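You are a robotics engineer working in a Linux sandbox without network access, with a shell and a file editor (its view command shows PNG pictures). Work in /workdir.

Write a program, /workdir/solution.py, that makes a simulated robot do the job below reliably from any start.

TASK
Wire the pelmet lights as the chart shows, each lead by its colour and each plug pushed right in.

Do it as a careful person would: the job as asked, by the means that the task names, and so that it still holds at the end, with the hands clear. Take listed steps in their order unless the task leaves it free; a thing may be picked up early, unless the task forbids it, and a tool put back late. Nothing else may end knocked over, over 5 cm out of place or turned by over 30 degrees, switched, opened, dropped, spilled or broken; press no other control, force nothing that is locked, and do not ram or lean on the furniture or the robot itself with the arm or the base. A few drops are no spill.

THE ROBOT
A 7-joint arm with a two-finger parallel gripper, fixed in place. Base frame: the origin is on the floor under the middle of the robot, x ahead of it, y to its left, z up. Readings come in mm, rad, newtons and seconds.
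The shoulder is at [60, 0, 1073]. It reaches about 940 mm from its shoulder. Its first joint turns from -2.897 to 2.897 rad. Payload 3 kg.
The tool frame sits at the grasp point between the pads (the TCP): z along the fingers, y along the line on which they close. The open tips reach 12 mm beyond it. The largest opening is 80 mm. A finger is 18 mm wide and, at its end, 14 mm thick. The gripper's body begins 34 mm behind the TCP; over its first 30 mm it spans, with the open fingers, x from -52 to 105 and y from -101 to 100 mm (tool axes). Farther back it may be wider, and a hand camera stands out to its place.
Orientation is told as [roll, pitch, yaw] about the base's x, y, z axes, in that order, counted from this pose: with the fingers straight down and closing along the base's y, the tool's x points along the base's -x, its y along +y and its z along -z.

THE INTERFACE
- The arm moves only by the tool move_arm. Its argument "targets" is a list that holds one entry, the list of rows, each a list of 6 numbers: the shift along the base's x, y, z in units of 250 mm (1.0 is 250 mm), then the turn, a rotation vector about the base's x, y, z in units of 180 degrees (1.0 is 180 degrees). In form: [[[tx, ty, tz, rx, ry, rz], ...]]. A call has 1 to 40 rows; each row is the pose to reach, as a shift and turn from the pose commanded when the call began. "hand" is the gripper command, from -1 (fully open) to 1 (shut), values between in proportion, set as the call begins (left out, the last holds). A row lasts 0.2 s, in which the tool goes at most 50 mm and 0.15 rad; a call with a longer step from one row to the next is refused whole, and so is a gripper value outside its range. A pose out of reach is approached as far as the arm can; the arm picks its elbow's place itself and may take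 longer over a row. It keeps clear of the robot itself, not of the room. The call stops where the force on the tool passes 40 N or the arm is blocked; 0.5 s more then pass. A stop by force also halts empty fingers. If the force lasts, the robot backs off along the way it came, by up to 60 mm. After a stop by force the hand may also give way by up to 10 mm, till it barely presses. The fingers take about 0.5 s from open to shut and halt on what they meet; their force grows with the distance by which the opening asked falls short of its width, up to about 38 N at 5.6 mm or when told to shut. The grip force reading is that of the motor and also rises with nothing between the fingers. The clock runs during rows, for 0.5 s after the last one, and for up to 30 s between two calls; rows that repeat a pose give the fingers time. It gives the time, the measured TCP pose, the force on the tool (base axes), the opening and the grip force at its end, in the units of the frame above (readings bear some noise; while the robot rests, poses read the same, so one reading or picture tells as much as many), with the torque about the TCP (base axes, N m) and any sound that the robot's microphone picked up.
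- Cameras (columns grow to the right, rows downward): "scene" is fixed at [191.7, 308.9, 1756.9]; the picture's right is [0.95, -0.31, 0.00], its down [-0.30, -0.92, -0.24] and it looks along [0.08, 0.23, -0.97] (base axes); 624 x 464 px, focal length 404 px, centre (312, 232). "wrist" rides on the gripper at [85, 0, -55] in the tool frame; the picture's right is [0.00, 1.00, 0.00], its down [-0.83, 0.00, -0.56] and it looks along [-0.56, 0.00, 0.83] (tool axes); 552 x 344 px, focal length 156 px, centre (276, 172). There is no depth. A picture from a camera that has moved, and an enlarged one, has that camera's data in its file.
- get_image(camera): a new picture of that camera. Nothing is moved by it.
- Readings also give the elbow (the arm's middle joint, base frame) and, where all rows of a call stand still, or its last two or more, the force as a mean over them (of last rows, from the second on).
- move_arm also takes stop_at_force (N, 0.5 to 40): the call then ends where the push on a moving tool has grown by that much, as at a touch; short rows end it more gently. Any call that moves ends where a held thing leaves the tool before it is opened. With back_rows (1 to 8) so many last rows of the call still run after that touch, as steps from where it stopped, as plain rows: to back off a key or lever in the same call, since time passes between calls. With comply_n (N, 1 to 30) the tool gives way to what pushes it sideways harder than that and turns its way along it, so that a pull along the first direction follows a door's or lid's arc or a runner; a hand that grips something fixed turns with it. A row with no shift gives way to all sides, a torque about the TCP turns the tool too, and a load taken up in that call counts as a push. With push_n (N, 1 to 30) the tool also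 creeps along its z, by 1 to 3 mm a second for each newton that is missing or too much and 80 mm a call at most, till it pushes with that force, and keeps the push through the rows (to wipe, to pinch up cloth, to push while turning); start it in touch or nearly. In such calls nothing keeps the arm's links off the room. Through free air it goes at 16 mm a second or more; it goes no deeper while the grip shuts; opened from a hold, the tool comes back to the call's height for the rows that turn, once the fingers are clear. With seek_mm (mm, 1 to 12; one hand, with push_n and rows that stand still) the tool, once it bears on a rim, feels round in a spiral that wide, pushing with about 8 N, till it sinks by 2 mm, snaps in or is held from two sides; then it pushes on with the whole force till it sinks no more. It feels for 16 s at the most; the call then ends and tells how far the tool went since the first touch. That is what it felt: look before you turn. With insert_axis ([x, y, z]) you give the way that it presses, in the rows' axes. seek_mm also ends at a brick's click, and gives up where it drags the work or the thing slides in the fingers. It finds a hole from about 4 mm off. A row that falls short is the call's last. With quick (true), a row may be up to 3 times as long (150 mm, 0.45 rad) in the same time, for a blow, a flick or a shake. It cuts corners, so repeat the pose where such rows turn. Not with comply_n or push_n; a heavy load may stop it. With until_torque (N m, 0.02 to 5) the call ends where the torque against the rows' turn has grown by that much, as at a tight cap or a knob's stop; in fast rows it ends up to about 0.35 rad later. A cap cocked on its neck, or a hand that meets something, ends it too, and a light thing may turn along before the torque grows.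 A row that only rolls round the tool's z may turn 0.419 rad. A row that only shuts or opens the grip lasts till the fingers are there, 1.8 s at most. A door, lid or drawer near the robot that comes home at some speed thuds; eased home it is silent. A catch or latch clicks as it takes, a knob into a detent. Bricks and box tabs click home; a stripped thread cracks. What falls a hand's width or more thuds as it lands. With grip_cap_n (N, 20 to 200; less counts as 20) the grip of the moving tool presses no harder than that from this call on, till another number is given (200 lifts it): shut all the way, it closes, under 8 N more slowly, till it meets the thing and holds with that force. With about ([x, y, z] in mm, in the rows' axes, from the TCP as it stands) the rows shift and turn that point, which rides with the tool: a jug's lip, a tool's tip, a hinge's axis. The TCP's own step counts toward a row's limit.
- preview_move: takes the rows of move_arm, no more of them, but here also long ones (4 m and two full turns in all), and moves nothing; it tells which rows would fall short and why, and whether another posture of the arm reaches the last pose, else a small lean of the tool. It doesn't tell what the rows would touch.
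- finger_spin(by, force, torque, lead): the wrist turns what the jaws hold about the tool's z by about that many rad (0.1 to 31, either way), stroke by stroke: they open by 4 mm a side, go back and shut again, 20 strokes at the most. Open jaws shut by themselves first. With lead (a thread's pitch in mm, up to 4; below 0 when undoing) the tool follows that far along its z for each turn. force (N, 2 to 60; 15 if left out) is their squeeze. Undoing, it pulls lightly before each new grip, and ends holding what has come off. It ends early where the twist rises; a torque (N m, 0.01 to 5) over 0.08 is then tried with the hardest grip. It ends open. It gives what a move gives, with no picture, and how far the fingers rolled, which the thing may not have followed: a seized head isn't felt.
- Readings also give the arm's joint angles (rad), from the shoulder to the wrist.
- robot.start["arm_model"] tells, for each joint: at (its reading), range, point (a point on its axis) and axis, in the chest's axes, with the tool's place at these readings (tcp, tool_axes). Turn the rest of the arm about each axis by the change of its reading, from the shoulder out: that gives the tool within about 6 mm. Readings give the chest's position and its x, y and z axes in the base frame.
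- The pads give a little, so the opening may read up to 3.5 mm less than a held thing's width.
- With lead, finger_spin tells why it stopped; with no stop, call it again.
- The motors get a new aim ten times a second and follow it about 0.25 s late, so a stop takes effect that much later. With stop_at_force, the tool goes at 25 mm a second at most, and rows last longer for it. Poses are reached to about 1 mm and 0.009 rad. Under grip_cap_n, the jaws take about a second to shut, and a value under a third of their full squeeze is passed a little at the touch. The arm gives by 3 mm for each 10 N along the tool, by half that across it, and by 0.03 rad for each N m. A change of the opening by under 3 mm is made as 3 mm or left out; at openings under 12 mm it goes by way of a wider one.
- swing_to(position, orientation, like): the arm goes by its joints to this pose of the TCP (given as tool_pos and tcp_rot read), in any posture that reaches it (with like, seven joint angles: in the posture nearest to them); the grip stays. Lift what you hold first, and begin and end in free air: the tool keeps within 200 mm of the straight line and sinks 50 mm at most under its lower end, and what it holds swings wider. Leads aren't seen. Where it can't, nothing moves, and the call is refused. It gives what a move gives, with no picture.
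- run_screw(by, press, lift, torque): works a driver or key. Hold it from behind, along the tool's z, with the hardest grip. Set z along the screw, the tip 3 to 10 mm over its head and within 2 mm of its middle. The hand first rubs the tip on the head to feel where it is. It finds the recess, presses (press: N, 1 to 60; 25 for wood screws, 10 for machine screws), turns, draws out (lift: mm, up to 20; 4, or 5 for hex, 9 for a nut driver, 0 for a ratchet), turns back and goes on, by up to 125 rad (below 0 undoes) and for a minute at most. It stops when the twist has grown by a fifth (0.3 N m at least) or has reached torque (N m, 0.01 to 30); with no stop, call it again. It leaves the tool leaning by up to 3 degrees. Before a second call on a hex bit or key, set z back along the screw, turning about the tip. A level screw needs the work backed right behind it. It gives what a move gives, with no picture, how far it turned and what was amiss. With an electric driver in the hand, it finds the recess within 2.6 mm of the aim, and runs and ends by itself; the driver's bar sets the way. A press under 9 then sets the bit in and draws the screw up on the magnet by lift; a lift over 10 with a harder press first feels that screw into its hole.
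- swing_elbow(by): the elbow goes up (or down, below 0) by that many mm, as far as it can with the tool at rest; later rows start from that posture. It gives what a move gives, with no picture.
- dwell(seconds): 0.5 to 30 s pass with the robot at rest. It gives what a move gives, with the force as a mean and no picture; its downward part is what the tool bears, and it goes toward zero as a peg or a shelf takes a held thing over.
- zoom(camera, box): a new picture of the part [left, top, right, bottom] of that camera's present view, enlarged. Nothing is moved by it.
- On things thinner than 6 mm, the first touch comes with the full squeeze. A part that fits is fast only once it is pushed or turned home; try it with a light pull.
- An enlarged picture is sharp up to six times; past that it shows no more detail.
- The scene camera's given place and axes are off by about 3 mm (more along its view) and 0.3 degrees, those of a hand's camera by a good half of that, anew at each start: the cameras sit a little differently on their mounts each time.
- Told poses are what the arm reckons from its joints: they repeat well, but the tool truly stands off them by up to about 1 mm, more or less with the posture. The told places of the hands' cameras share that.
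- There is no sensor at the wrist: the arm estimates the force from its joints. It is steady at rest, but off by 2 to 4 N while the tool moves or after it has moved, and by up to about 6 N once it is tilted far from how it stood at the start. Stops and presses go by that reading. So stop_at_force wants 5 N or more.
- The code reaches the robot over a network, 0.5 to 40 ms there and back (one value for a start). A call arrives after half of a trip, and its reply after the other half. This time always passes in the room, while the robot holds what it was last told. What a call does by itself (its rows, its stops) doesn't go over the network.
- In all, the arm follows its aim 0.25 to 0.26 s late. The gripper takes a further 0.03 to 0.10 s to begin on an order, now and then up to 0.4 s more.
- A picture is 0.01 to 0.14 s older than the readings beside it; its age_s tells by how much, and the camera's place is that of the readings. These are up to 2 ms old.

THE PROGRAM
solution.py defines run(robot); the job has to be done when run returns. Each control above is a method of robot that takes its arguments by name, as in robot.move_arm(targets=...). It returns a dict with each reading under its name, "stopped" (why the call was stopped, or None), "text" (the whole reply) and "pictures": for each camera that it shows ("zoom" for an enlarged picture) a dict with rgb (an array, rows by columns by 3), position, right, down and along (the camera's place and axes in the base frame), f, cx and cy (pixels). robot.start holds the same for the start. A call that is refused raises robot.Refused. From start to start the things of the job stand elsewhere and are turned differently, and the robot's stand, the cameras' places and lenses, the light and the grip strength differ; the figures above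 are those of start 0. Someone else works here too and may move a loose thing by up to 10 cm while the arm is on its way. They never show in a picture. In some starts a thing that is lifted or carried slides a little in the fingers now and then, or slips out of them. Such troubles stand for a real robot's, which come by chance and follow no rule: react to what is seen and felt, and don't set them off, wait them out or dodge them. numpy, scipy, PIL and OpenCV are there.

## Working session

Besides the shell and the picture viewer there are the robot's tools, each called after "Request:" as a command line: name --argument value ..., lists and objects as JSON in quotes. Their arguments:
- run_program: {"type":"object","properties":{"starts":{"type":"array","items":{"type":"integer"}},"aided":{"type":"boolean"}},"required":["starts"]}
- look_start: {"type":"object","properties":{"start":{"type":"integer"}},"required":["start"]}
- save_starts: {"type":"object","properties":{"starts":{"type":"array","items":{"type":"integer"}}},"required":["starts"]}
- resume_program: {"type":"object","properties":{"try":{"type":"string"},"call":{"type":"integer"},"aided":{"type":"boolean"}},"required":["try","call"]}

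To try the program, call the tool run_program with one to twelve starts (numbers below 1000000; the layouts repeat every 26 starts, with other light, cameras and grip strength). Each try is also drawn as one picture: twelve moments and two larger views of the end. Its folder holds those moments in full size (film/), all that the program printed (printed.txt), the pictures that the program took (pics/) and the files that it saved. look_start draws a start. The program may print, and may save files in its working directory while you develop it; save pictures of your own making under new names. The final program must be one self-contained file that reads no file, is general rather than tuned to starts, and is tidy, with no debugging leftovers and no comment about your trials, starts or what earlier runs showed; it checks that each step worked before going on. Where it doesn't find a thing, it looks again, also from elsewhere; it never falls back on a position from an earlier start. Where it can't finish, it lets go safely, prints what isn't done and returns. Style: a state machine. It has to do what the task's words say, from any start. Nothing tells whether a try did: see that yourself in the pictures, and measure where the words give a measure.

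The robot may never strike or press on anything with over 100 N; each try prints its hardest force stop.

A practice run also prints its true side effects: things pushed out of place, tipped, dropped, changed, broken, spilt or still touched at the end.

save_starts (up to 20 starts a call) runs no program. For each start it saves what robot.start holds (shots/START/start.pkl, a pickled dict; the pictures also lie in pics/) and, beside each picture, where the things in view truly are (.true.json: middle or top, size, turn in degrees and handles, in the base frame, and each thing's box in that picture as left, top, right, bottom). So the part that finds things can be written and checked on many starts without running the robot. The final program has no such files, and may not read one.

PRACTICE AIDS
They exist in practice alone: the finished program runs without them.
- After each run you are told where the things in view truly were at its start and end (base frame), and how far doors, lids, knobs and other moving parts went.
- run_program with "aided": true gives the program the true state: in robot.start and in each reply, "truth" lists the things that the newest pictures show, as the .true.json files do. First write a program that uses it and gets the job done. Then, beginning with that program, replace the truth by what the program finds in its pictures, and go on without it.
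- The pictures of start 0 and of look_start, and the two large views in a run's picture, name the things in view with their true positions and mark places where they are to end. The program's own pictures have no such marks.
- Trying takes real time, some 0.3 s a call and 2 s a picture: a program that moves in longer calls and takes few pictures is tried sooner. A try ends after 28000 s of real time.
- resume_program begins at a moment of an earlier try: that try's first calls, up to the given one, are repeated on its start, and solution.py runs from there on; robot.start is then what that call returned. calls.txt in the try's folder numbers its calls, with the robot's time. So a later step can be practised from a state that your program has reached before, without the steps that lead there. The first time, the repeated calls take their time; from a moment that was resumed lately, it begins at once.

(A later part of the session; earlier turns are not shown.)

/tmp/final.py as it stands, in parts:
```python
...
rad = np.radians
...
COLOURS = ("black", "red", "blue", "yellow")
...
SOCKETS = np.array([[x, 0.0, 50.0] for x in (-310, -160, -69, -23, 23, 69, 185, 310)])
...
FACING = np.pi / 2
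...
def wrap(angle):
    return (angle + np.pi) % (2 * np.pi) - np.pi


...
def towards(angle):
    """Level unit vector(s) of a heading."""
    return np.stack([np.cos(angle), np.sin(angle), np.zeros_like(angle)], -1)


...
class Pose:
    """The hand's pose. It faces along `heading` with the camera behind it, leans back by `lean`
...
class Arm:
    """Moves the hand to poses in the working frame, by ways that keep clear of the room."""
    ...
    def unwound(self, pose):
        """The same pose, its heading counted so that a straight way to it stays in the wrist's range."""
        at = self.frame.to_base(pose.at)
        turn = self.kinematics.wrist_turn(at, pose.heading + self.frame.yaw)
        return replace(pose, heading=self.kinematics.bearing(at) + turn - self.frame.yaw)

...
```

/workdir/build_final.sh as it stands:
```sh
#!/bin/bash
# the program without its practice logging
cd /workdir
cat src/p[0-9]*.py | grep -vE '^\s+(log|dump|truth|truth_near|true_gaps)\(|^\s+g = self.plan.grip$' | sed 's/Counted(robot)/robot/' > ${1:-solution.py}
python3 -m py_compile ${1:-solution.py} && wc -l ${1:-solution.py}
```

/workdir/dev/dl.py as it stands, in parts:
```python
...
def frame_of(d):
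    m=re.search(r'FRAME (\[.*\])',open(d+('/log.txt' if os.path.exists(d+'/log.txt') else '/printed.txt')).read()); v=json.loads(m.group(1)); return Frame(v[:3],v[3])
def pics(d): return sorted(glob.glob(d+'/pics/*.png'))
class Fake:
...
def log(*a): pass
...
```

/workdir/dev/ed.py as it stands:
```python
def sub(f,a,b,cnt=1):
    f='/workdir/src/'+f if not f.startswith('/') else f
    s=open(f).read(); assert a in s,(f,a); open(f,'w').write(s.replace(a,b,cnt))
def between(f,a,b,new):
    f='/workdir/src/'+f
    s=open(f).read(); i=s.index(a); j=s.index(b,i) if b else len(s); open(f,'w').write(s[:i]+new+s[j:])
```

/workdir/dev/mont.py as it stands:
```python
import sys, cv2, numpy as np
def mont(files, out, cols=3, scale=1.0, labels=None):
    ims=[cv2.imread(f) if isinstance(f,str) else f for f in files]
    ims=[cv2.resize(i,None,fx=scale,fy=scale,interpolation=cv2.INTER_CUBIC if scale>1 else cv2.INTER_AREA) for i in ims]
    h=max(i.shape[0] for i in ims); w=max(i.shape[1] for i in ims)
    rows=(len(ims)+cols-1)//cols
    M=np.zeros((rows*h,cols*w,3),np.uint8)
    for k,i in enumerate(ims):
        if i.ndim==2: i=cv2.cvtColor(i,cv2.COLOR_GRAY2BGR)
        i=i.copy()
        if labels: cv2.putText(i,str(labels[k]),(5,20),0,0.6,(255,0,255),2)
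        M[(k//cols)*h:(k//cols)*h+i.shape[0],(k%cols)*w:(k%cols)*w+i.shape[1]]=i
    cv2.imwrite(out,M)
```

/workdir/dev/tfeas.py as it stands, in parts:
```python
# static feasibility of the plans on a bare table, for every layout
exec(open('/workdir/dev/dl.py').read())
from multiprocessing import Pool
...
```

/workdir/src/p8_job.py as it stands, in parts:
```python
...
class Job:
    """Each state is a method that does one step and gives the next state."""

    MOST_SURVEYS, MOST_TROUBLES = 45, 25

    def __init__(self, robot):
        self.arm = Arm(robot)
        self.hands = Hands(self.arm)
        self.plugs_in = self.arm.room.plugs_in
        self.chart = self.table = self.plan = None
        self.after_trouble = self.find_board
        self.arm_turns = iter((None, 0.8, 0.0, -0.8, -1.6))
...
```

View /workdir/dev/m0.png

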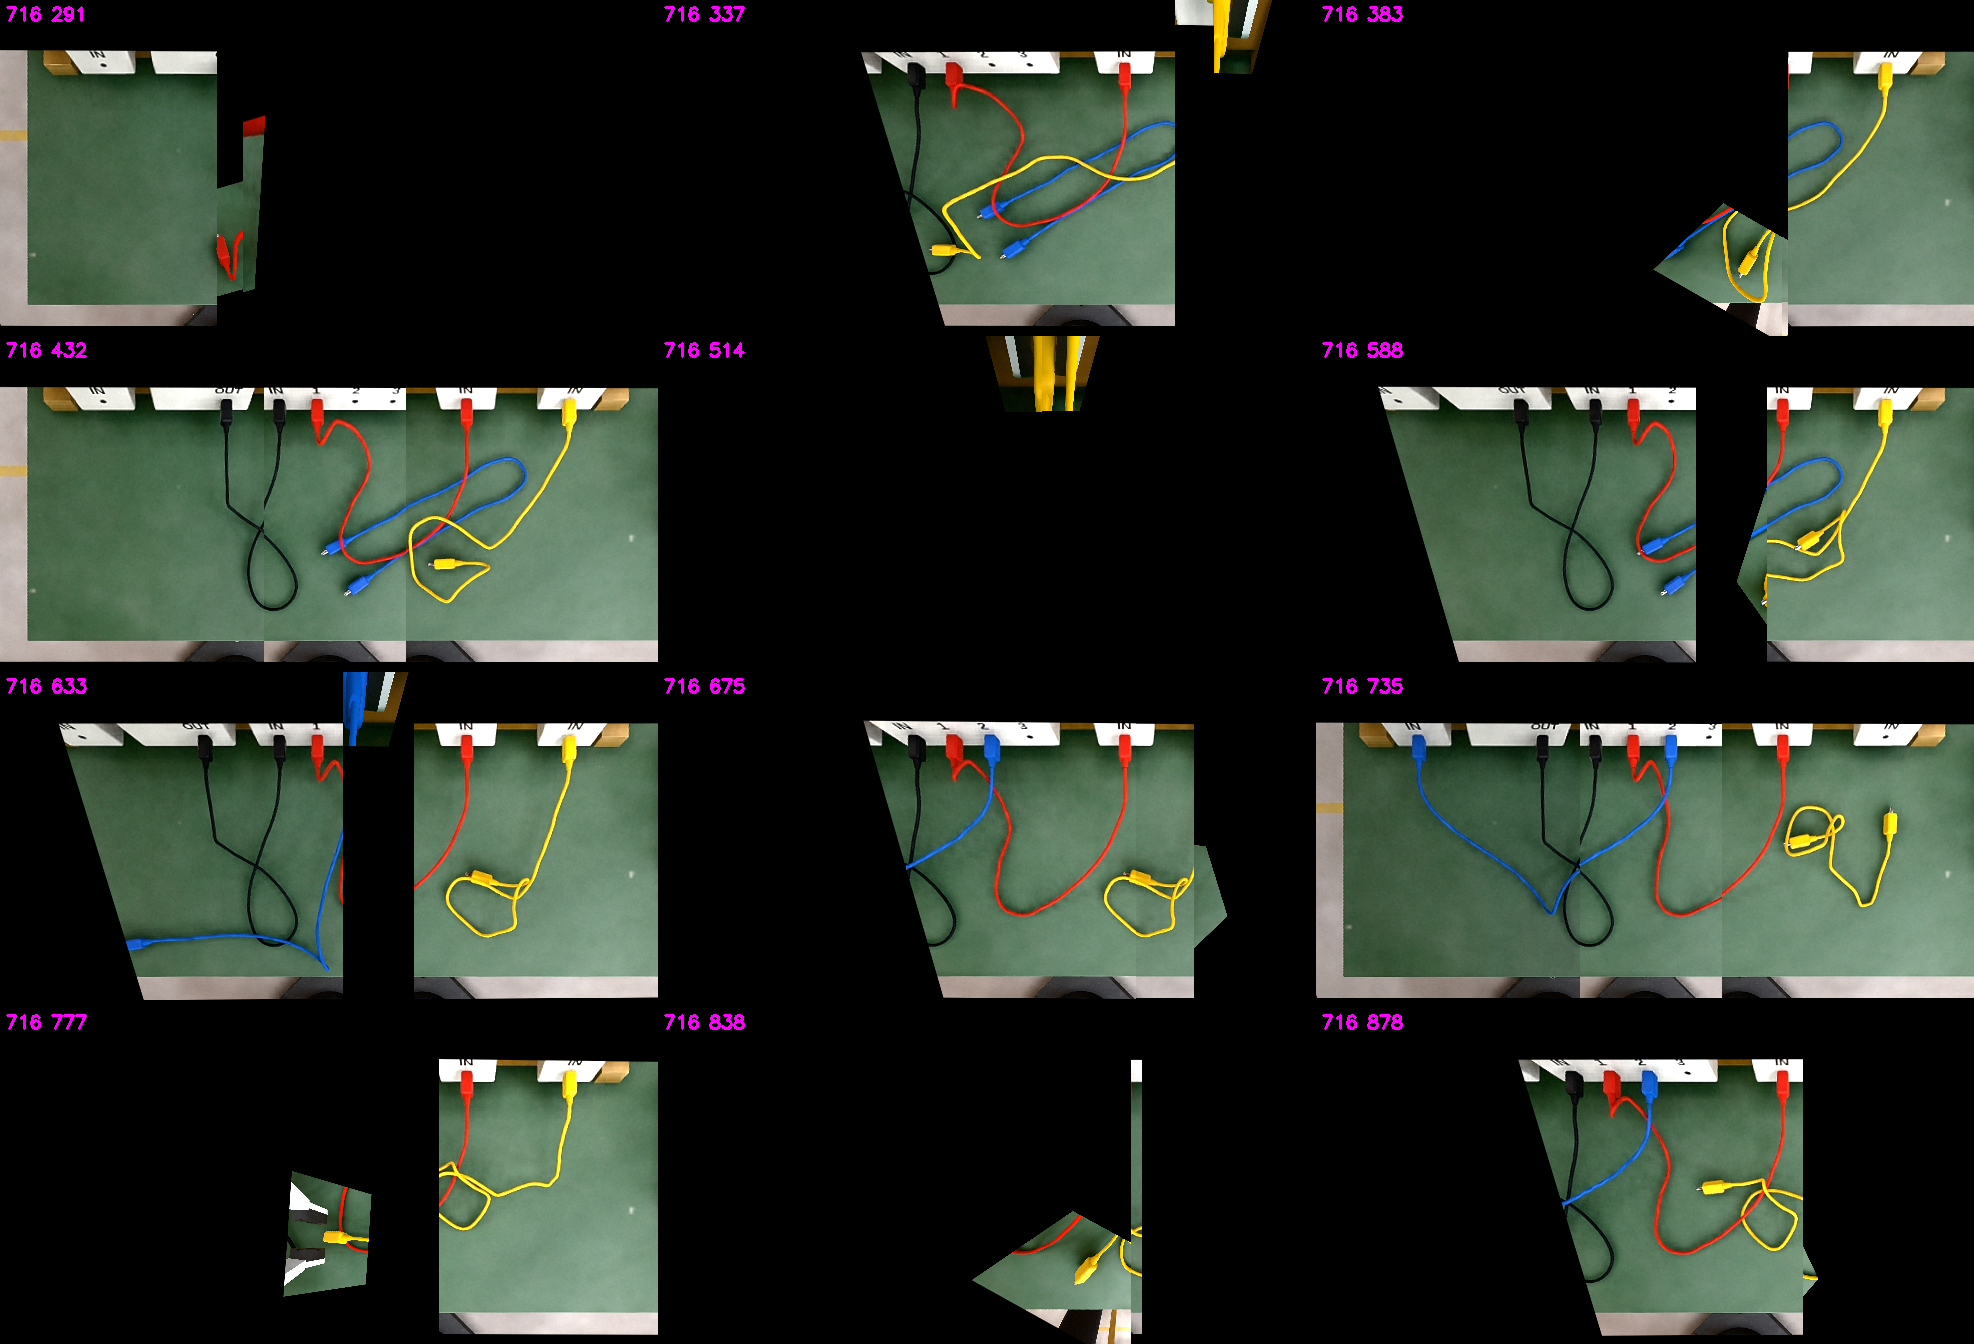

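```bash
cd /workdir && cat > dev/ttw.py <<'E'
exec(open('/workdir/dev/dl.py').read())
res=[]
for d in sorted(glob.glob('/workdir/runs/03[018]_start*')):
    n=int(d.split('start')[-1]); a=Arm(Fake(n%26)); a.frame=frame_of(d)
    L=open(d+'/log.txt').read().split('\n'); ops=[]; spot=None
    for l in L:
        m=re.match(r'\[(\d+)\] spot \[([-\d.]+), ([-\d.]+), 7.0\] ([-\d.]+)',l)
        if m: spot=[float(m[i]) for i in (2,3,4)]
        m=re.match(r'\[(\d+)\] PLAN (\w+) \(([-\d.]+),([-\d.]+),[-\d.]+ h(-?\d+).*slack ([\d.]+) twist ([-\d.]+) (\w+) to (\w+)',l)
        if m: ops.append(dict(c=m[2],at=np.array([float(m[3]),float(m[4]),14]),h=rad(float(m[5])),slack=float(m[6]),tw=rad(float(m[7])),rev=m[8]=='True',k=None if m[9]=='None' else int(m[9]),spot=spot,tr=None,call=int(m[1]),shut=False))
        if ' shut ' in l and ops and 'TROUBLE' not in l: ops[-1]['shut']=True
        if 'TROUBLE' in l and ops: ops[-1]['tr']=l.split('TROUBLE')[1][:26]
    for c in COLOURS:
        T=None; s=''
        for o in [o for o in ops if o['c']==c]:
            if T is None:
                if o['k'] is not None and not o['tr']:
                    line=np.array(o['spot'][:2])-SOCKETS[o['k'],:2]+[0,90]; T=wrap(np.arctan2(line[1],line[0])+FACING); s=f'{np.degrees(T):.0f}'
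                continue
            h=o['h']+np.pi*o['rev']-o['tw']; T+=wrap(h+FACING-T); s+=f' |{np.degrees(T):.0f}'
            if o['tr']: s+='!'+o['tr'].strip()[:20].replace(' ','_'); continue
            if o['k'] is None:
                H=rad(o['spot'][2]); end=Pose(np.r_[o['spot'][:2],14]-o['slack']*towards(H),H+np.pi*o['rev'])
            else: end=Pose(SOCKETS[o['k']],FACING)
            T+=o['tw']+a.unwound(end).heading-a.unwound(Pose(o['at'],o['h'])).heading
            s+=f"{'>' if o['k'] is None else '=>'}{np.degrees(T):.0f}"
        if s.count('|')>1: print(d[-12:].split('/')[-1],c[:3],s)
E
python3 dev/ttw.py
```

```text
030_start0 bla 83 |84>90 |37=>180
030_start0 red -76 |-134>-75 |-142=>-180
030_start0 yel -66 |62>285 |112=>180
030_start13 bla 77 |85>90 |81=>180
030_start13 yel -81 |-84>-105 |-105=>-180
030_start19 blu 82 |92>90 |90=>180
030_start19 yel -69 |-87>-75 |-167=>-180
030_start20 bla 74 |129!the_fingers_shut_to_ |135!the_fingers_shut_to_ |75!the_fingers_shut_to_ |163!the_black_plug_is_no |149!the_fingers_shut_to_ |155=>180
030_start23 bla 83 |83!the_black_plug_lies_ |87!the_fingers_shut_to_ |76>120 |122=>180
030_start23 red -76 |-86!the_fingers_shut_to_ |-86=>-180
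030_start4 bla 83 |90>285 |285=>180
030_start4 blu 82 |88>90 |89=>180
030_start7 bla 79 |90>285 |278=>180
030_start7 blu 78 |90!the_fingers_shut_to_ |67!stopped_in_row_10:_t |131!the_blue_lead_is_not |169!stopped_in_row_7:_th |-8!the_blue_plug_is_not |-8!the_blue_plug_is_not |-9!the_blue_plug_is_not |-15!a_finger_came_down_o |129>375 |396!the_blue_plug_is_not |397=>180
030_start8 blu 79 |73>105 |100=>180
030_start9 red -74 |-5!the_red_plug_is_not_ |-5!the_red_plug_is_not_ |-44!the_fingers_shut_to_ |4>-75 |-32=>-180
031_start140 bla 83 |88!the_black_plug_lies_ |84=>180
031_start167 bla 78 |241>285 |246=>180
031_start198 bla 79 |148!the_black_plug_lies_ |139!the_black_plug_lies_ |116!a_finger_came_down_o |92>285 |270=>180
031_start198 blu 79 |117>120 |141!the_fingers_shut_to_ |140!the_fingers_shut_to_ |133>105 |98=>180
031_start198 yel -82 |-80>-105 |-102=>-180
031_start225 bla 83 |83>90 |90=>180
031_start225 blu 82 |77>75 |83=>180
031_start27 yel -77 |-79>-75 |-77=>-180
031_start282 bla 83 |79>90 |90=>180
031_start282 red -76 |-172>-75 |-146=>-180
031_start282 yel -76 |-23!the_fingers_shut_to_ |-137>-75 |-31=>-180
031_start54 bla 74 |90!the_plug_does_not_sh |214>75 |67=>180
031_start54 blu 76 |56>90 |95=>180
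031_start81 blu 66 |118>420 |367=>180
038_start523 red -76 |-64>-75 |-81!the_plug_sits_askew_ |-175=>-180
038_start523 yel -69 |-76!the_yellow_lead_is_n |-97>-75 |-54=>-180
038_start551 blu 79 |90>105 |117=>180
038_start551 yel -82 |-74>-75 |-68=>-180
038_start597 bla 82 |93>90 |92=>180
038_start597 blu 82 |85>330 |323=>180
038_start597 yel -76 |-100>-90 |-251=>-180
038_start604 bla 78 |77>285 |239=>180
038_start604 blu 79 |77!the_blue_lead_is_not |76>120 |92=>180
038_start604 yel -80 |-82>-90 |-147>-90 |-68=>-180
038_start639 bla 82 |83>90 |88=>180
038_start639 yel -71 |-97>-90 |8!a_finger_came_down_o |-128>-165 |-54=>-180
038_start651 blu -75 |-79>-75 |-66=>-180
038_start651 yel -77 |-86>-75 |-81=>-180
038_start687 blu 82 |53>90 |49>105 |79=>180
038_start716 bla 81 |87>270 |247=>180
038_start716 yel -76 |-102>-60 |-30>-60 |-47!the_fingers_shut_to_ |-80!stopped_in_row_11:_t |-87!the_plug_sits_askew_ |-119>-60 |-72!the_plug_does_not_sn |-145>-60 |-55>-60 |-46!the_yellow_plug_is_n |-39!the_yellow_plug_is_n |-107!the_yellow_plug_is_n |-23!stopped_in_row_9:_th |-183=>-180 |-94>-90 |-93!the_fingers_shut_to_ |-90>-60 |-29!the_fingers_shut_to_ |-43!the_yellow_plug_lies |-65>-90 |-90!the_fingers_shut_to_ |-97!the_fingers_shut_to_ |-114!stopped_in_row_9:_th |-56!stopped_in_row_13:_t |-53>-60 |-57=>-180
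038_start751 bla 83 |91!the_black_plug_lies_ |79>120 |109=>180
038_start751 red -76 |-122>-75 |-101=>-180
038_start773 bla 75 |8>285 |223=>180
038_start773 red -81 |-82!the_plug_sits_askew_ |-168=>-180
038_start773 blu 76 |87>90 |105=>180
038_start788 blu 79 |75>105 |49>120 |72=>180
038_start788 yel -73 |-187!the_arm_fell_short |-80>-90 |-105!the_yellow_plug_lies |-137>-60 |71=>180
```

```bash
cd /workdir && cat > /tmp/e.py <<'E'
exec(open('/workdir/dev/ed.py').read())
sub('p8_job.py','MOST_SURVEYS, MOST_TROUBLES = 45, 25','MOST_SURVEYS, MOST_TROUBLES = 60, 35')
E
python3 /tmp/e.py; ./build_final.sh; cat > dev/lint.py <<'E'
import ast,builtins,re,collections
src=open('/workdir/solution.py').read(); t=ast.parse(src)
names=collections.Counter(n.id for n in ast.walk(t) if isinstance(n,ast.Name) and isinstance(n.ctx,ast.Load))
attrs=collections.Counter(n.attr for n in ast.walk(t) if isinstance(n,ast.Attribute) and isinstance(n.ctx,ast.Load))
stored=set()
for n in ast.walk(t):
    if isinstance(n,(ast.FunctionDef,ast.ClassDef)):
        stored.add(n.name)
        if not names[n.name] and not attrs[n.name] and not n.name.startswith('__'): print('unused def',n.name)
    if isinstance(n,(ast.Import,ast.ImportFrom)):
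        for a in n.names:
            stored.add(a.asname or a.name)
            if not names[a.asname or a.name]: print('unused import',a.name)
    if isinstance(n,ast.Name) and isinstance(n.ctx,ast.Store):
        stored.add(n.id)
        if not names[n.id] and not attrs[n.id] and n.id!='_': print('unused name',n.id,n.lineno)
    if isinstance(n,ast.arg): stored.add(n.arg)
    if isinstance(n,ast.ExceptHandler) and n.name: stored.add(n.name)
    if isinstance(n,ast.Attribute) and isinstance(n.ctx,ast.Store) and not attrs[n.attr]: print('unused attr',n.attr,n.lineno)
    if isinstance(n,ast.FunctionDef):
        loads={m.id for m in ast.walk(n) if isinstance(m,ast.Name) and isinstance(m.ctx,ast.Load)}
        for m in ast.walk(n):
            v=m.id if isinstance(m,ast.Name) and isinstance(m.ctx,ast.Store) else m.arg if isinstance(m,ast.arg) else None
            if v and v not in loads and v not in('_','self'): print('unused local',n.name,v,m.lineno)
print('undefined',[k for k in names if k not in stored and not hasattr(builtins,k)])
E
python3 dev/lint.py; grep -nE "truth|open\(|log\b|dump|pickle|start [0-9]|trial|TODO|debug" solution.py; grep -n "print(" solution.py; grep -n "#" solution.py | grep -v "# ---" | cut -c1-150
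```

```text
1680 solution.py
undefined []
620:    best = found[np.log(np.maximum(found.max(2), 0.01)).sum(1).argmax()]
1506:                print(f"Step {state.__name__} did not work: {trouble}")
1669:            print("Not done: no lead is wired, as the board, its chart or the table could not be made out.")
1673:            print(f"Not done: the {self.chart[k]} plug {fault} socket {SOCKET_NAMES[k]}.")
1675:            print("All leads are wired as the chart shows, and each plug is right in.")
25:# The board as it is built. Its place and each socket are measured before use.
33:# A plug, along its axis from the middle of its body: shoulder, pin tip, end of the strain relief.
39:# The grip for plugging in: the hand leans back from the pin, so that it passes over the modules' top
40:# edge while its camera, which trails behind, still clears the table.
264:        self.wary = False  # a lead is, or may be, on the hand: a light pull stops it
265:        self.jolted = False  # a hard pull may have loosened the plugs that are in
495:OVER_ALL = BENCH_HEIGHT + 510  # a height at which the hand clears all that stands on the bench
496:# Where the hand looks at the sockets from: x, y, z, and its turn and lean in degrees.
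767:RIGHT_IN = 2.2  # the widest gap at which a plug counts as pushed right in
960:STIFF_LENGTH = 66.0  # held this near its plug, a cable carries the plug without sagging much
1070:    # Where to take hold
1120:    # Where to set a plug down
1141:    # Whole plans
1250:CABLE, PLUG, PLUG_ON_EDGE = (0.8, 7), (11.5, 14.8), (17.2, 19)  # the openings at which the fingers hold them
1251:FINGERS_AT_FACE = 14.5  # how deep a well held plug's tip would be as the fingertips reach the module
```

Request:
run_program --starts '[1040,1068,1096,1125,1153,1180,1208,1235,1264,1291,1318,1346]'

```text
start 1040: the program ran to its end; ended at 4533 s after 1347 calls; force stops 2, the hardest at 40 N; side effects: none; picture: runs/039_start1040/film.png
truly, at the start (base frame, mm): black lead middle [561.0, 509.0, 743.0]; black plug middle [402.0, 521.0, 747.0], turned -76.0 degrees; black plug middle [412.0, 566.0, 747.0], turned 79.0 degrees; red lead middle [63.0, 521.0, 744.0]; red plug middle [187.0, 413.0, 747.0], turned 171.0 degrees; red plug middle [203.0, 457.0, 747.0], turned -40.0 degrees; blue lead middle [458.0, 397.0, 743.0]; blue plug middle [303.0, 363.0, 747.0], turned -95.0 degrees; blue plug middle [300.0, 409.0, 747.0], turned -80.0 degrees; yellow lead middle [169.0, 506.0, 743.0]; yellow plug middle [324.0, 538.0, 747.0], turned 108.0 degrees; yellow plug middle [310.0, 582.0, 747.0], turned 115.0 degrees
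truly, at the end (base frame, mm): black lead middle [204.0, 486.0, 764.0]; black plug middle [165.0, 619.0, 789.0], turned 85.0 degrees; black plug middle [256.0, 620.0, 790.0], turned 87.0 degrees; red lead middle [410.0, 473.0, 758.0]; red plug middle [510.0, 619.0, 789.0], turned -77.0 degrees; red plug middle [302.0, 620.0, 790.0], turned -65.0 degrees; blue lead middle [184.0, 494.0, 760.0]; blue plug middle [348.0, 620.0, 790.0], turned -101.0 degrees; blue plug middle [15.0, 620.0, 790.0], turned 18.0 degrees; yellow lead middle [447.0, 471.0, 759.0]; yellow plug middle [634.0, 619.0, 790.0], turned -46.0 degrees; yellow plug middle [335.0, 394.0, 747.0], turned 25.0 degrees; wiring chart middle [321.0, 805.0, 1013.0], turned -1.0 degrees
ose now lies on the row's line, as far along as the tool got
Step take did not work: the red plug is not where it was seen
Step take did not work: a finger came down on something
Step take did not work: the yellow plug is not where it was seen
Step take did not work: a finger came down on something
Step take did not work: the fingers shut to 0 mm, which is not what they were to hold
Step take did not work: the fingers shut to 3 mm, which is not what they were to hold
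Step take did not work: the yellow plug is not where it was seen
Step take did not work: the yellow plug is not where it was seen
Step take did not work: the fingers shut to 0 mm, which is not what they were to hold
Step take did not work: the fingers shut to 3 mm, which is not what they were to hold
Step take did not work: the yellow plug is not where it was seen
Step take did not work: the yellow plug is not where it was seen
Step take did not work: a finger came down on something
Step carry did not work: stopped in row 14: the force on the tool changed by as much as was asked; the commanded pose now lies on the row's line, as far along as the tool got
Step take did not work: the yellow plug is not where it was seen
Step take did not work: the yellow plug lies out of reach
Step take did not work: the yellow plug is not where it was seen
Step carry did not work: stopped in row 12: the force on the tool changed by as much as was asked; the commanded pose now lies on the row's line, as far along as the tool got
Step carry did not work: stopped in row 5: the force on the tool changed by as much as was asked; the commanded pose now lies on the row's line, as far along as the tool got
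Step take did not work: the yellow plug lies out of reach
Step carry did not work: stopped in row 3: the force on the tool changed by as much as was asked; the commanded pose now lies on the row's line, as far along as the tool got
Step take did not work: a finger came down on something
Step carry did not work: stopped in row 3: the force on the tool changed by as much as was asked; the commanded pose now lies on the row's line, as far along as the tool got
Step take did not work: the fingers shut to 4 mm, which is not what they were to hold
Step take did not work: the fingers shut to 4 mm, which is not what they were to hold
Step take did not work: the fingers shut to 3 mm, which is not what they were to hold
Step take did not work: a finger came down on something
Not done: the yellow plug is missing from socket 3.

start 1068: the program ran to its end; ended at 1412 s after 444 calls; force stops 1, the hardest at 42 N; side effects: none; picture: runs/039_start1068/film.png
truly, at the start (base frame, mm): black lead middle [562.0, 521.0, 744.0]; black plug middle [403.0, 536.0, 747.0], turned -26.0 degrees; black plug middle [414.0, 580.0, 747.0], turned -46.0 degrees; red lead middle [150.0, 315.0, 726.0]; red plug middle [290.0, 385.0, 747.0], turned 28.0 degrees; red plug middle [262.0, 422.0, 747.0], turned -27.0 degrees; blue lead middle [517.0, 484.0, 743.0]; blue plug middle [395.0, 382.0, 747.0], turned -62.0 degrees; blue plug middle [370.0, 421.0, 747.0], turned -81.0 degrees; yellow lead middle [89.0, 483.0, 743.0]; yellow plug middle [248.0, 478.0, 747.0], turned -86.0 degrees; yellow plug middle [243.0, 524.0, 747.0], turned 120.0 degrees
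truly, at the end (base frame, mm): black lead middle [218.0, 471.0, 761.0]; black plug middle [165.0, 620.0, 790.0], turned -169.0 degrees; black plug middle [256.0, 620.0, 790.0], turned 75.0 degrees; red lead middle [401.0, 472.0, 759.0]; red plug middle [510.0, 620.0, 790.0], turned -53.0 degrees; red plug middle [302.0, 620.0, 790.0], turned -69.0 degrees; blue lead middle [181.0, 489.0, 769.0]; blue plug middle [348.0, 620.0, 790.0], turned -74.0 degrees; blue plug middle [15.0, 620.0, 790.0], turned -144.0 degrees; yellow lead middle [510.0, 479.0, 764.0]; yellow plug middle [394.0, 620.0, 790.0], turned 50.0 degrees; yellow plug middle [635.0, 620.0, 790.0], turned -16.0 degrees; wiring chart middle [325.0, 809.0, 1013.0], turned 0.0 degrees
Step press_home did not work: there is no clear way for the hand
All leads are wired as the chart shows, and each plug is right in.

start 1096: the program ran to its end; ended at 1355 s after 412 calls; force stops 0; side effects: none; picture: runs/039_start1096/film.png
truly, at the start (base frame, mm): black lead middle [584.0, 570.0, 743.0]; black plug middle [443.0, 523.0, 747.0], turned -132.0 degrees; black plug middle [421.0, 564.0, 747.0], turned -171.0 degrees; red lead middle [113.0, 516.0, 743.0]; red plug middle [244.0, 425.0, 747.0], turned 75.0 degrees; red plug middle [264.0, 466.0, 747.0], turned -115.0 degrees; blue lead middle [579.0, 418.0, 743.0]; blue plug middle [420.0, 425.0, 747.0], turned -110.0 degrees; blue plug middle [429.0, 470.0, 747.0], turned -95.0 degrees; yellow lead middle [132.0, 643.0, 743.0]; yellow plug middle [240.0, 526.0, 747.0], turned -132.0 degrees; yellow plug middle [269.0, 562.0, 747.0], turned 74.0 degrees; wiring chart middle [325.0, 809.0, 1013.0], turned 0.0 degrees
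truly, at the end (base frame, mm): black lead middle [204.0, 468.0, 758.0]; black plug middle [165.0, 620.0, 790.0], turned 73.0 degrees; black plug middle [256.0, 620.0, 790.0], turned 67.0 degrees; red lead middle [365.0, 495.0, 763.0]; red plug middle [302.0, 620.0, 790.0], turned 88.0 degrees; red plug middle [510.0, 620.0, 790.0], turned -81.0 degrees; blue lead middle [172.0, 511.0, 762.0]; blue plug middle [348.0, 620.0, 790.0], turned 144.0 degrees; blue plug middle [15.0, 620.0, 790.0], turned 86.0 degrees; yellow lead middle [517.0, 475.0, 761.0]; yellow plug middle [635.0, 620.0, 790.0], turned -62.0 degrees; yellow plug middle [394.0, 620.0, 790.0], turned 106.0 degrees; wiring chart middle [325.0, 809.0, 1013.0], turned 0.0 degrees
All leads are wired as the chart shows, and each plug is right in.

start 1125: the program ran to its end; ended at 1124 s after 370 calls; force stops 0; side effects: none; picture: runs/039_start1125/film.png
truly, at the start (base frame, mm): black lead middle [583.0, 584.0, 743.0]; black plug middle [435.0, 572.0, 747.0], turned -127.0 degrees; black plug middle [423.0, 616.0, 747.0], turned -180.0 degrees; red lead middle [29.0, 509.0, 743.0]; red plug middle [171.0, 439.0, 747.0], turned -72.0 degrees; red plug middle [187.0, 482.0, 747.0], turned -121.0 degrees; blue lead middle [509.0, 485.0, 742.0]; blue plug middle [366.0, 526.0, 747.0], turned -168.0 degrees; blue plug middle [371.0, 572.0, 747.0], turned 136.0 degrees; yellow lead middle [15.0, 561.0, 744.0]; yellow plug middle [171.0, 574.0, 747.0], turned 89.0 degrees; yellow plug middle [166.0, 619.0, 747.0], turned 116.0 degrees; wiring chart middle [325.0, 809.0, 1013.0], turned 0.0 degrees
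truly, at the end (base frame, mm): black lead middle [221.0, 476.0, 760.0]; black plug middle [165.0, 620.0, 790.0], turned -30.0 degrees; black plug middle [256.0, 620.0, 790.0], turned -60.0 degrees; red lead middle [404.0, 471.0, 765.0]; red plug middle [510.0, 620.0, 790.0], turned -39.0 degrees; red plug middle [302.0, 620.0, 790.0], turned 47.0 degrees; blue lead middle [170.0, 491.0, 760.0]; blue plug middle [15.0, 620.0, 790.0], turned 137.0 degrees; blue plug middle [348.0, 620.0, 790.0], turned 117.0 degrees; yellow lead middle [521.0, 476.0, 772.0]; yellow plug middle [635.0, 620.0, 790.0], turned -17.0 degrees; yellow plug middle [394.0, 620.0, 790.0], turned 144.0 degrees; wiring chart middle [325.0, 809.0, 1013.0], turned 0.0 degrees; heart board middle [845.0, 525.0, 824.0], turned 0.0 degrees; fir board middle [845.0, 465.0, 824.0], turned 0.0 degrees; heart board middle [845.0, 585.0, 824.0], turned 0.0 degrees
All leads are wired as the chart shows, and each plug is right in.

start 1153: the program ran to its end; ended at 1606 s after 496 calls; force stops 0; side effects: none; picture: runs/039_start1153/film.png
truly, at the start (base frame, mm): black lead middle [605.0, 591.0, 743.0]; black plug middle [446.0, 605.0, 747.0], turned -76.0 degrees; black plug middle [456.0, 650.0, 747.0], turned 78.0 degrees; red lead middle [0.0, 471.0, 744.0]; red plug middle [157.0, 437.0, 747.0], turned 144.0 degrees; red plug middle [158.0, 484.0, 747.0], turned -2.0 degrees; blue lead middle [463.0, 458.0, 743.0]; blue plug middle [316.0, 397.0, 747.0], turned -85.0 degrees; blue plug middle [305.0, 442.0, 747.0], turned -70.0 degrees; yellow lead middle [101.0, 516.0, 743.0]; yellow plug middle [250.0, 578.0, 747.0], turned 132.0 degrees; yellow plug middle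 [223.0, 615.0, 747.0], turned 124.0 degrees; wiring chart middle [325.0, 809.0, 1013.0], turned 0.0 degrees
truly, at the end (base frame, mm): black lead middle [225.0, 473.0, 762.0]; black plug middle [256.0, 619.0, 789.0], turned -1.0 degrees; black plug middle [165.0, 620.0, 790.0], turned 23.0 degrees; red lead middle [413.0, 520.0, 765.0]; red plug middle [302.0, 620.0, 790.0], turned -2.0 degrees; red plug middle [510.0, 620.0, 790.0], turned 180.0 degrees; blue lead middle [188.0, 505.0, 760.0]; blue plug middle [348.0, 620.0, 790.0], turned 86.0 degrees; blue plug middle [15.0, 620.0, 790.0], turned 94.0 degrees; yellow lead middle [529.0, 481.0, 760.0]; yellow plug middle [635.0, 620.0, 790.0], turned -78.0 degrees; yellow plug middle [394.0, 620.0, 790.0], turned -180.0 degrees; wiring chart middle [325.0, 809.0, 1013.0], turned 0.0 degrees
Step take did not work: there is no clear way for the hand
Step plug_in did not work: the plug sits askew in the fingers
Step take did not work: a finger came down on something
Step take did not work: the black plug lies out of reach
All leads are wired as the chart shows, and each plug is right in.

start 1180: the program ran to its end; ended at 1053 s after 349 calls; force stops 0; side effects: none; picture: runs/039_start1180/film.png
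truly, at the start (base frame, mm): black lead middle [520.0, 467.0, 744.0]; black plug middle [365.0, 505.0, 747.0], turned -122.0 degrees; black plug middle [382.0, 548.0, 747.0], turned -97.0 degrees; red lead middle [133.0, 327.0, 736.0]; red plug middle [279.0, 388.0, 747.0], turned -25.0 degrees; red plug middle [256.0, 427.0, 747.0], turned -67.0 degrees; blue lead middle [605.0, 396.0, 743.0]; blue plug middle [444.0, 384.0, 747.0], turned -176.0 degrees; blue plug middle [452.0, 428.0, 747.0], turned -24.0 degrees; yellow lead middle [97.0, 487.0, 743.0]; yellow plug middle [256.0, 488.0, 747.0], turned -84.0 degrees; yellow plug middle [249.0, 534.0, 747.0], turned 122.0 degrees
truly, at the end (base frame, mm): black lead middle [230.0, 482.0, 792.0]; black plug middle [165.0, 619.0, 790.0], turned 45.0 degrees; black plug middle [256.0, 619.0, 790.0], turned 67.0 degrees; red lead middle [413.0, 471.0, 765.0]; red plug middle [510.0, 620.0, 790.0], turned -35.0 degrees; red plug middle [302.0, 620.0, 790.0], turned -138.0 degrees; blue lead middle [180.0, 509.0, 758.0]; blue plug middle [348.0, 620.0, 790.0], turned 118.0 degrees; blue plug middle [15.0, 620.0, 790.0], turned 99.0 degrees; yellow lead middle [495.0, 481.0, 775.0]; yellow plug middle [394.0, 619.0, 789.0], turned 94.0 degrees; yellow plug middle [635.0, 620.0, 790.0], turned -177.0 degrees; wiring chart middle [325.0, 809.0, 1013.0], turned 0.0 degrees; heart board middle [845.0, 525.0, 824.0], turned 0.0 degrees; fir board middle [845.0, 465.0, 824.0], turned 0.0 degrees; heart board middle [845.0, 585.0, 824.0], turned 0.0 degrees
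All leads are wired as the chart shows, and each plug is right in.

start 1208: the program ran to its end; ended at 1542 s after 466 calls; force stops 0; side effects: none; picture: runs/039_start1208/film.png
truly, at the start (base frame, mm): black lead middle [551.0, 633.0, 743.0]; black plug middle [404.0, 660.0, 747.0], turned -164.0 degrees; black plug middle [405.0, 706.0, 747.0], turned 160.0 degrees; red lead middle [19.0, 541.0, 743.0]; red plug middle [159.0, 466.0, 747.0], turned 82.0 degrees; red plug middle [175.0, 509.0, 747.0], turned -115.0 degrees; blue lead middle [476.0, 484.0, 743.0]; blue plug middle [323.0, 441.0, 747.0], turned -92.0 degrees; blue plug middle [317.0, 487.0, 747.0], turned -77.0 degrees; yellow lead middle [199.0, 536.0, 743.0]; yellow plug middle [356.0, 524.0, 747.0], turned -167.0 degrees; yellow plug middle [353.0, 570.0, 747.0], turned -177.0 degrees
truly, at the end (base frame, mm): black lead middle [200.0, 528.0, 760.0]; black plug middle [206.0, 670.0, 790.0], turned -82.0 degrees; black plug middle [115.0, 670.0, 790.0], turned -75.0 degrees; red lead middle [381.0, 531.0, 761.0]; red plug middle [460.0, 670.0, 790.0], turned 180.0 degrees; red plug middle [252.0, 669.0, 791.0], turned 87.0 degrees; blue lead middle [130.0, 539.0, 763.0]; blue plug middle [-35.0, 670.0, 790.0], turned 14.0 degrees; blue plug middle [297.0, 669.0, 790.0], turned 76.0 degrees; yellow lead middle [411.0, 562.0, 760.0]; yellow plug middle [344.0, 670.0, 790.0], turned 0.0 degrees; yellow plug middle [585.0, 670.0, 790.0], turned -176.0 degrees; wiring chart middle [275.0, 859.0, 1013.0], turned 0.0 degrees; heart board middle [795.0, 575.0, 824.0], turned 0.0 degrees; fir board middle [795.0, 515.0, 824.0], turned 0.0 degrees; heart board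 middle [795.0, 635.0, 824.0], turned 0.0 degrees
Step take did not work: the yellow plug is not where it was seen
Step take did not work: a finger came down on something
Step plug_in did not work: the plug sits askew in the fingers
All leads are wired as the chart shows, and each plug is right in.

start 1235: the program ran to its end; ended at 1624 s after 506 calls; force stops 0; side effects: none; picture: runs/039_start1235/film.png
truly, at the start (base frame, mm): black lead middle [595.0, 549.0, 743.0]; black plug middle [438.0, 576.0, 747.0], turned -81.0 degrees; black plug middle [452.0, 619.0, 747.0], turned 74.0 degrees; red lead middle [126.0, 441.0, 743.0]; red plug middle [269.0, 372.0, 747.0], turned -5.0 degrees; red plug middle [284.0, 415.0, 747.0], turned -164.0 degrees; blue lead middle [580.0, 360.0, 742.0]; blue plug middle [434.0, 423.0, 747.0], turned 64.0 degrees; blue plug middle [458.0, 463.0, 747.0], turned 54.0 degrees; yellow lead middle [106.0, 535.0, 743.0]; yellow plug middle [265.0, 529.0, 747.0], turned -138.0 degrees; yellow plug middle [260.0, 574.0, 747.0], turned 32.0 degrees
truly, at the end (base frame, mm): black lead middle [184.0, 494.0, 758.0]; black plug middle [256.0, 619.0, 790.0], turned -180.0 degrees; black plug middle [165.0, 620.0, 790.0], turned 138.0 degrees; red lead middle [409.0, 475.0, 758.0]; red plug middle [510.0, 619.0, 790.0], turned 180.0 degrees; red plug middle [302.0, 620.0, 790.0], turned -120.0 degrees; blue lead middle [194.0, 493.0, 764.0]; blue plug middle [15.0, 620.0, 790.0], turned 84.0 degrees; blue plug middle [348.0, 620.0, 790.0], turned 180.0 degrees; yellow lead middle [514.0, 476.0, 758.0]; yellow plug middle [635.0, 619.0, 789.0], turned -73.0 degrees; yellow plug middle [394.0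, 620.0, 790.0], turned -88.0 degrees; wiring chart middle [318.0, 802.0, 1013.0], turned 0.0 degrees
Step take did not work: the blue plug is not where it was seen
Step take did not work: the fingers shut to 0 mm, which is not what they were to hold
Step take did not work: the fingers shut to 3 mm, which is not what they were to hold
All leads are wired as the chart shows, and each plug is right in.

start 1264: the program ran to its end; ended at 1749 s after 547 calls; force stops 0; side effects: none; picture: runs/039_start1264/film.png
truly, at the start (base frame, mm): black lead middle [550.0, 396.0, 745.0]; black plug middle [404.0, 440.0, 747.0], turned -24.0 degrees; black plug middle [410.0, 482.0, 747.0], turned 72.0 degrees; red lead middle [132.0, 368.0, 743.0]; red plug middle [289.0, 342.0, 747.0], turned 100.0 degrees; red plug middle [290.0, 388.0, 747.0], turned -90.0 degrees; blue lead middle [535.0, 357.0, 743.0]; blue plug middle [374.0, 324.0, 747.0], turned 158.0 degrees; blue plug middle [382.0, 369.0, 747.0], turned 80.0 degrees; yellow lead middle [105.0, 476.0, 743.0]; yellow plug middle [258.0, 521.0, 747.0], turned -68.0 degrees; yellow plug middle [239.0, 563.0, 747.0], turned 138.0 degrees; wiring chart middle [330.0, 756.0, 1013.0], turned 1.0 degrees
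truly, at the end (base frame, mm): black lead middle [216.0, 418.0, 756.0]; black plug middle [165.0, 570.0, 790.0], turned 95.0 degrees; black plug middle [256.0, 570.0, 790.0], turned 87.0 degrees; red lead middle [360.0, 436.0, 769.0]; red plug middle [302.0, 569.0, 790.0], turned -112.0 degrees; red plug middle [510.0, 569.0, 790.0], turned -169.0 degrees; blue lead middle [189.0, 447.0, 764.0]; blue plug middle [15.0, 570.0, 790.0], turned 53.0 degrees; blue plug middle [348.0, 570.0, 790.0], turned -180.0 degrees; yellow lead middle [436.0, 470.0, 760.0]; yellow plug middle [634.0, 569.0, 790.0], turned -79.0 degrees; yellow plug middle [393.0, 569.0, 790.0], turned -144.0 degrees; wiring chart middle [330.0, 756.0, 1013.0], turned 1.0 degrees
Step take did not work: the blue lead is not where it was seen
Step carry did not work: stopped in row 14: the force on the tool changed by as much as was asked; the commanded pose now lies on the row's line, as far along as the tool got
Step take did not work: the blue lead is not where it was seen
Step carry did not work: stopped in row 5: the force on the tool changed by as much as was asked; the commanded pose now lies on the row's line, as far along as the tool got
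Step take did not work: the fingers shut to 18 mm, which is not what they were to hold
All leads are wired as the chart shows, and each plug is right in.

start 1291: the program ran to its end; ended at 1007 s after 331 calls; force stops 0; side effects: none; picture: runs/039_start1291/film.png
truly, at the start (base frame, mm): black lead middle [528.0, 546.0, 743.0]; black plug middle [369.0, 550.0, 747.0], turned -72.0 degrees; black plug middle [376.0, 595.0, 747.0], turned 82.0 degrees; red lead middle [29.0, 531.0, 743.0]; red plug middle [151.0, 428.0, 747.0], turned 110.0 degrees; red plug middle [175.0, 467.0, 747.0], turned -117.0 degrees; blue lead middle [565.0, 405.0, 743.0]; blue plug middle [405.0, 409.0, 747.0], turned -109.0 degrees; blue plug middle [413.0, 454.0, 747.0], turned -94.0 degrees; yellow lead middle [155.0, 480.0, 747.0]; yellow plug middle [310.0, 453.0, 747.0], turned -168.0 degrees; yellow plug middle [311.0, 498.0, 747.0], turned -162.0 degrees; wiring chart middle [325.0, 809.0, 1013.0], turned 0.0 degrees
truly, at the end (base frame, mm): black lead middle [212.0, 467.0, 758.0]; black plug middle [165.0, 620.0, 790.0], turned 63.0 degrees; black plug middle [256.0, 620.0, 790.0], turned 116.0 degrees; red lead middle [409.0, 474.0, 765.0]; red plug middle [302.0, 620.0, 790.0], turned -115.0 degrees; red plug middle [510.0, 620.0, 790.0], turned -41.0 degrees; blue lead middle [187.0, 490.0, 758.0]; blue plug middle [15.0, 620.0, 790.0], turned 20.0 degrees; blue plug middle [348.0, 620.0, 790.0], turned 104.0 degrees; yellow lead middle [510.0, 474.0, 760.0]; yellow plug middle [635.0, 620.0, 790.0], turned -51.0 degrees; yellow plug middle [394.0, 620.0, 790.0], turned -113.0 degrees; wiring chart middle [325.0, 809.0, 1013.0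], turned 0.0 degrees; heart board middle [845.0, 525.0, 824.0], turned 0.0 degrees; fir board middle [845.0, 465.0, 824.0], turned 0.0 degrees; heart board middle [845.0, 585.0, 824.0], turned 0.0 degrees
All leads are wired as the chart shows, and each plug is right in.

start 1318: the program ran to its end; ended at 1175 s after 392 calls; force stops 0; side effects: none; picture: runs/039_start1318/film.png
truly, at the start (base frame, mm): black lead middle [593.0, 571.0, 743.0]; black plug middle [450.0, 530.0, 747.0], turned -133.0 degrees; black plug middle [430.0, 571.0, 747.0], turned -173.0 degrees; red lead middle [93.0, 389.0, 743.0]; red plug middle [262.0, 385.0, 747.0], turned -175.0 degrees; red plug middle [236.0, 427.0, 747.0], turned -136.0 degrees; blue lead middle [533.0, 437.0, 743.0]; blue plug middle [385.0, 380.0, 747.0], turned -86.0 degrees; blue plug middle [374.0, 425.0, 747.0], turned -72.0 degrees; yellow lead middle [77.0, 479.0, 743.0]; yellow plug middle [216.0, 558.0, 747.0], turned 17.0 degrees; yellow plug middle [187.0, 593.0, 747.0], turned 128.0 degrees
truly, at the end (base frame, mm): black lead middle [232.0, 468.0, 773.0]; black plug middle [165.0, 620.0, 790.0], turned 97.0 degrees; black plug middle [256.0, 620.0, 790.0], turned -180.0 degrees; red lead middle [406.0, 471.0, 763.0]; red plug middle [510.0, 620.0, 790.0], turned -66.0 degrees; red plug middle [302.0, 620.0, 790.0], turned 97.0 degrees; blue lead middle [221.0, 514.0, 765.0]; blue plug middle [16.0, 619.0, 790.0], turned 103.0 degrees; blue plug middle [348.0, 619.0, 790.0], turned 123.0 degrees; yellow lead middle [492.0, 483.0, 758.0]; yellow plug middle [635.0, 620.0, 790.0], turned -174.0 degrees; yellow plug middle [394.0, 620.0, 790.0], turned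 0.0 degrees; wiring chart middle [319.0, 805.0, 1013.0], turned 0.0 degrees; heart board middle [845.0, 525.0, 824.0], turned 0.0 degrees; fir board middle [845.0, 465.0, 824.0], turned 0.0 degrees; heart board middle [845.0, 585.0, 824.0], turned 0.0 degrees
Step carry did not work: stopped in row 9: the force on the tool changed by as much as was asked; the commanded pose now lies on the row's line, as far along as the tool got
All leads are wired as the chart shows, and each plug is right in.

start 1346: the program ran to its end; ended at 1453 s after 451 calls; force stops 0; side effects: none; picture: runs/039_start1346/film.png
truly, at the start (base frame, mm): black lead middle [539.0, 608.0, 743.0]; black plug middle [387.0, 657.0, 747.0], turned -19.0 degrees; black plug middle [407.0, 698.0, 747.0], turned -178.0 degrees; red lead middle [38.0, 545.0, 743.0]; red plug middle [179.0, 470.0, 747.0], turned 82.0 degrees; red plug middle [194.0, 513.0, 747.0], turned -108.0 degrees; blue lead middle [461.0, 576.0, 744.0]; blue plug middle [308.0, 537.0, 747.0], turned -91.0 degrees; blue plug middle [303.0, 580.0, 747.0], turned -112.0 degrees; yellow lead middle [19.0, 650.0, 743.0]; yellow plug middle [168.0, 608.0, 747.0], turned 171.0 degrees; yellow plug middle [179.0, 652.0, 747.0], turned 165.0 degrees
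truly, at the end (base frame, mm): black lead middle [177.0, 555.0, 758.0]; black plug middle [115.0, 670.0, 790.0], turned -38.0 degrees; black plug middle [206.0, 670.0, 790.0], turned -166.0 degrees; red lead middle [351.0, 523.0, 762.0]; red plug middle [460.0, 669.0, 790.0], turned -13.0 degrees; red plug middle [252.0, 670.0, 790.0], turned 36.0 degrees; blue lead middle [133.0, 540.0, 759.0]; blue plug middle [-35.0, 670.0, 790.0], turned 54.0 degrees; blue plug middle [298.0, 670.0, 790.0], turned 136.0 degrees; yellow lead middle [485.0, 542.0, 771.0]; yellow plug middle [585.0, 670.0, 790.0], turned -176.0 degrees; yellow plug middle [344.0, 670.0, 790.0], turned 129.0 degrees; wiring chart middle [275.0, 859.0, 1013.0], turned 0.0 degrees; heart board middle [795.0, 575.0, 824.0], turned 0.0 degrees; fir board middle [795.0, 515.0, 824.0], turned 0.0 degrees; heart board middle [795.0, 635.0, 824.0], turned 0.0 degrees
All leads are wired as the chart shows, and each plug is right in.
```

```bash
cd /workdir; ls runs | tail -30; ls runs/039_start1040 | head; wc -l solution.py; cat runs/039_start1040/printed.txt | head -120
```

```text
031_start54
031_start81
034_start27
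035_start337
036_start337
037_start337
038_start523
038_start551
038_start597
038_start604
038_start639
038_start651
038_start687
038_start716
038_start751
038_start773
038_start788
038_start809
039_start1040
039_start1068
039_start1096
039_start1125
039_start1153
039_start1180
039_start1208
039_start1235
039_start1264
039_start1291
039_start1318
039_start1346
calls.txt
film
film.png
pics
printed.txt
solution.py
1680 solution.py
Step take did not work: the yellow plug lies out of reach
Step carry did not work: stopped in row 19: the force on the tool changed by as much as was asked; the commanded pose now lies on the row's line, as far along as the tool got
Step take did not work: the red plug is not where it was seen
Step take did not work: a finger came down on something
Step take did not work: the yellow plug is not where it was seen
Step take did not work: a finger came down on something
Step take did not work: the fingers shut to 0 mm, which is not what they were to hold
Step take did not work: the fingers shut to 3 mm, which is not what they were to hold
Step take did not work: the yellow plug is not where it was seen
Step take did not work: the yellow plug is not where it was seen
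Step take did not work: the fingers shut to 0 mm, which is not what they were to hold
Step take did not work: the fingers shut to 3 mm, which is not what they were to hold
Step take did not work: the yellow plug is not where it was seen
Step take did not work: the yellow plug is not where it was seen
Step take did not work: a finger came down on something
Step carry did not work: stopped in row 14: the force on the tool changed by as much as was asked; the commanded pose now lies on the row's line, as far along as the tool got
Step take did not work: the yellow plug is not where it was seen
Step take did not work: the yellow plug lies out of reach
Step take did not work: the yellow plug is not where it was seen
Step carry did not work: stopped in row 12: the force on the tool changed by as much as was asked; the commanded pose now lies on the row's line, as far along as the tool got
Step carry did not work: stopped in row 5: the force on the tool changed by as much as was asked; the commanded pose now lies on the row's line, as far along as the tool got
Step take did not work: the yellow plug lies out of reach
Step carry did not work: stopped in row 3: the force on the tool changed by as much as was asked; the commanded pose now lies on the row's line, as far along as the tool got
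Step take did not work: a finger came down on something
Step carry did not work: stopped in row 3: the force on the tool changed by as much as was asked; the commanded pose now lies on the row's line, as far along as the tool got
Step take did not work: the fingers shut to 4 mm, which is not what they were to hold
Step take did not work: the fingers shut to 4 mm, which is not what they were to hold
Step take did not work: the fingers shut to 3 mm, which is not what they were to hold
Step take did not work: a finger came down on something
Not done: the yellow plug is missing from socket 3.
```

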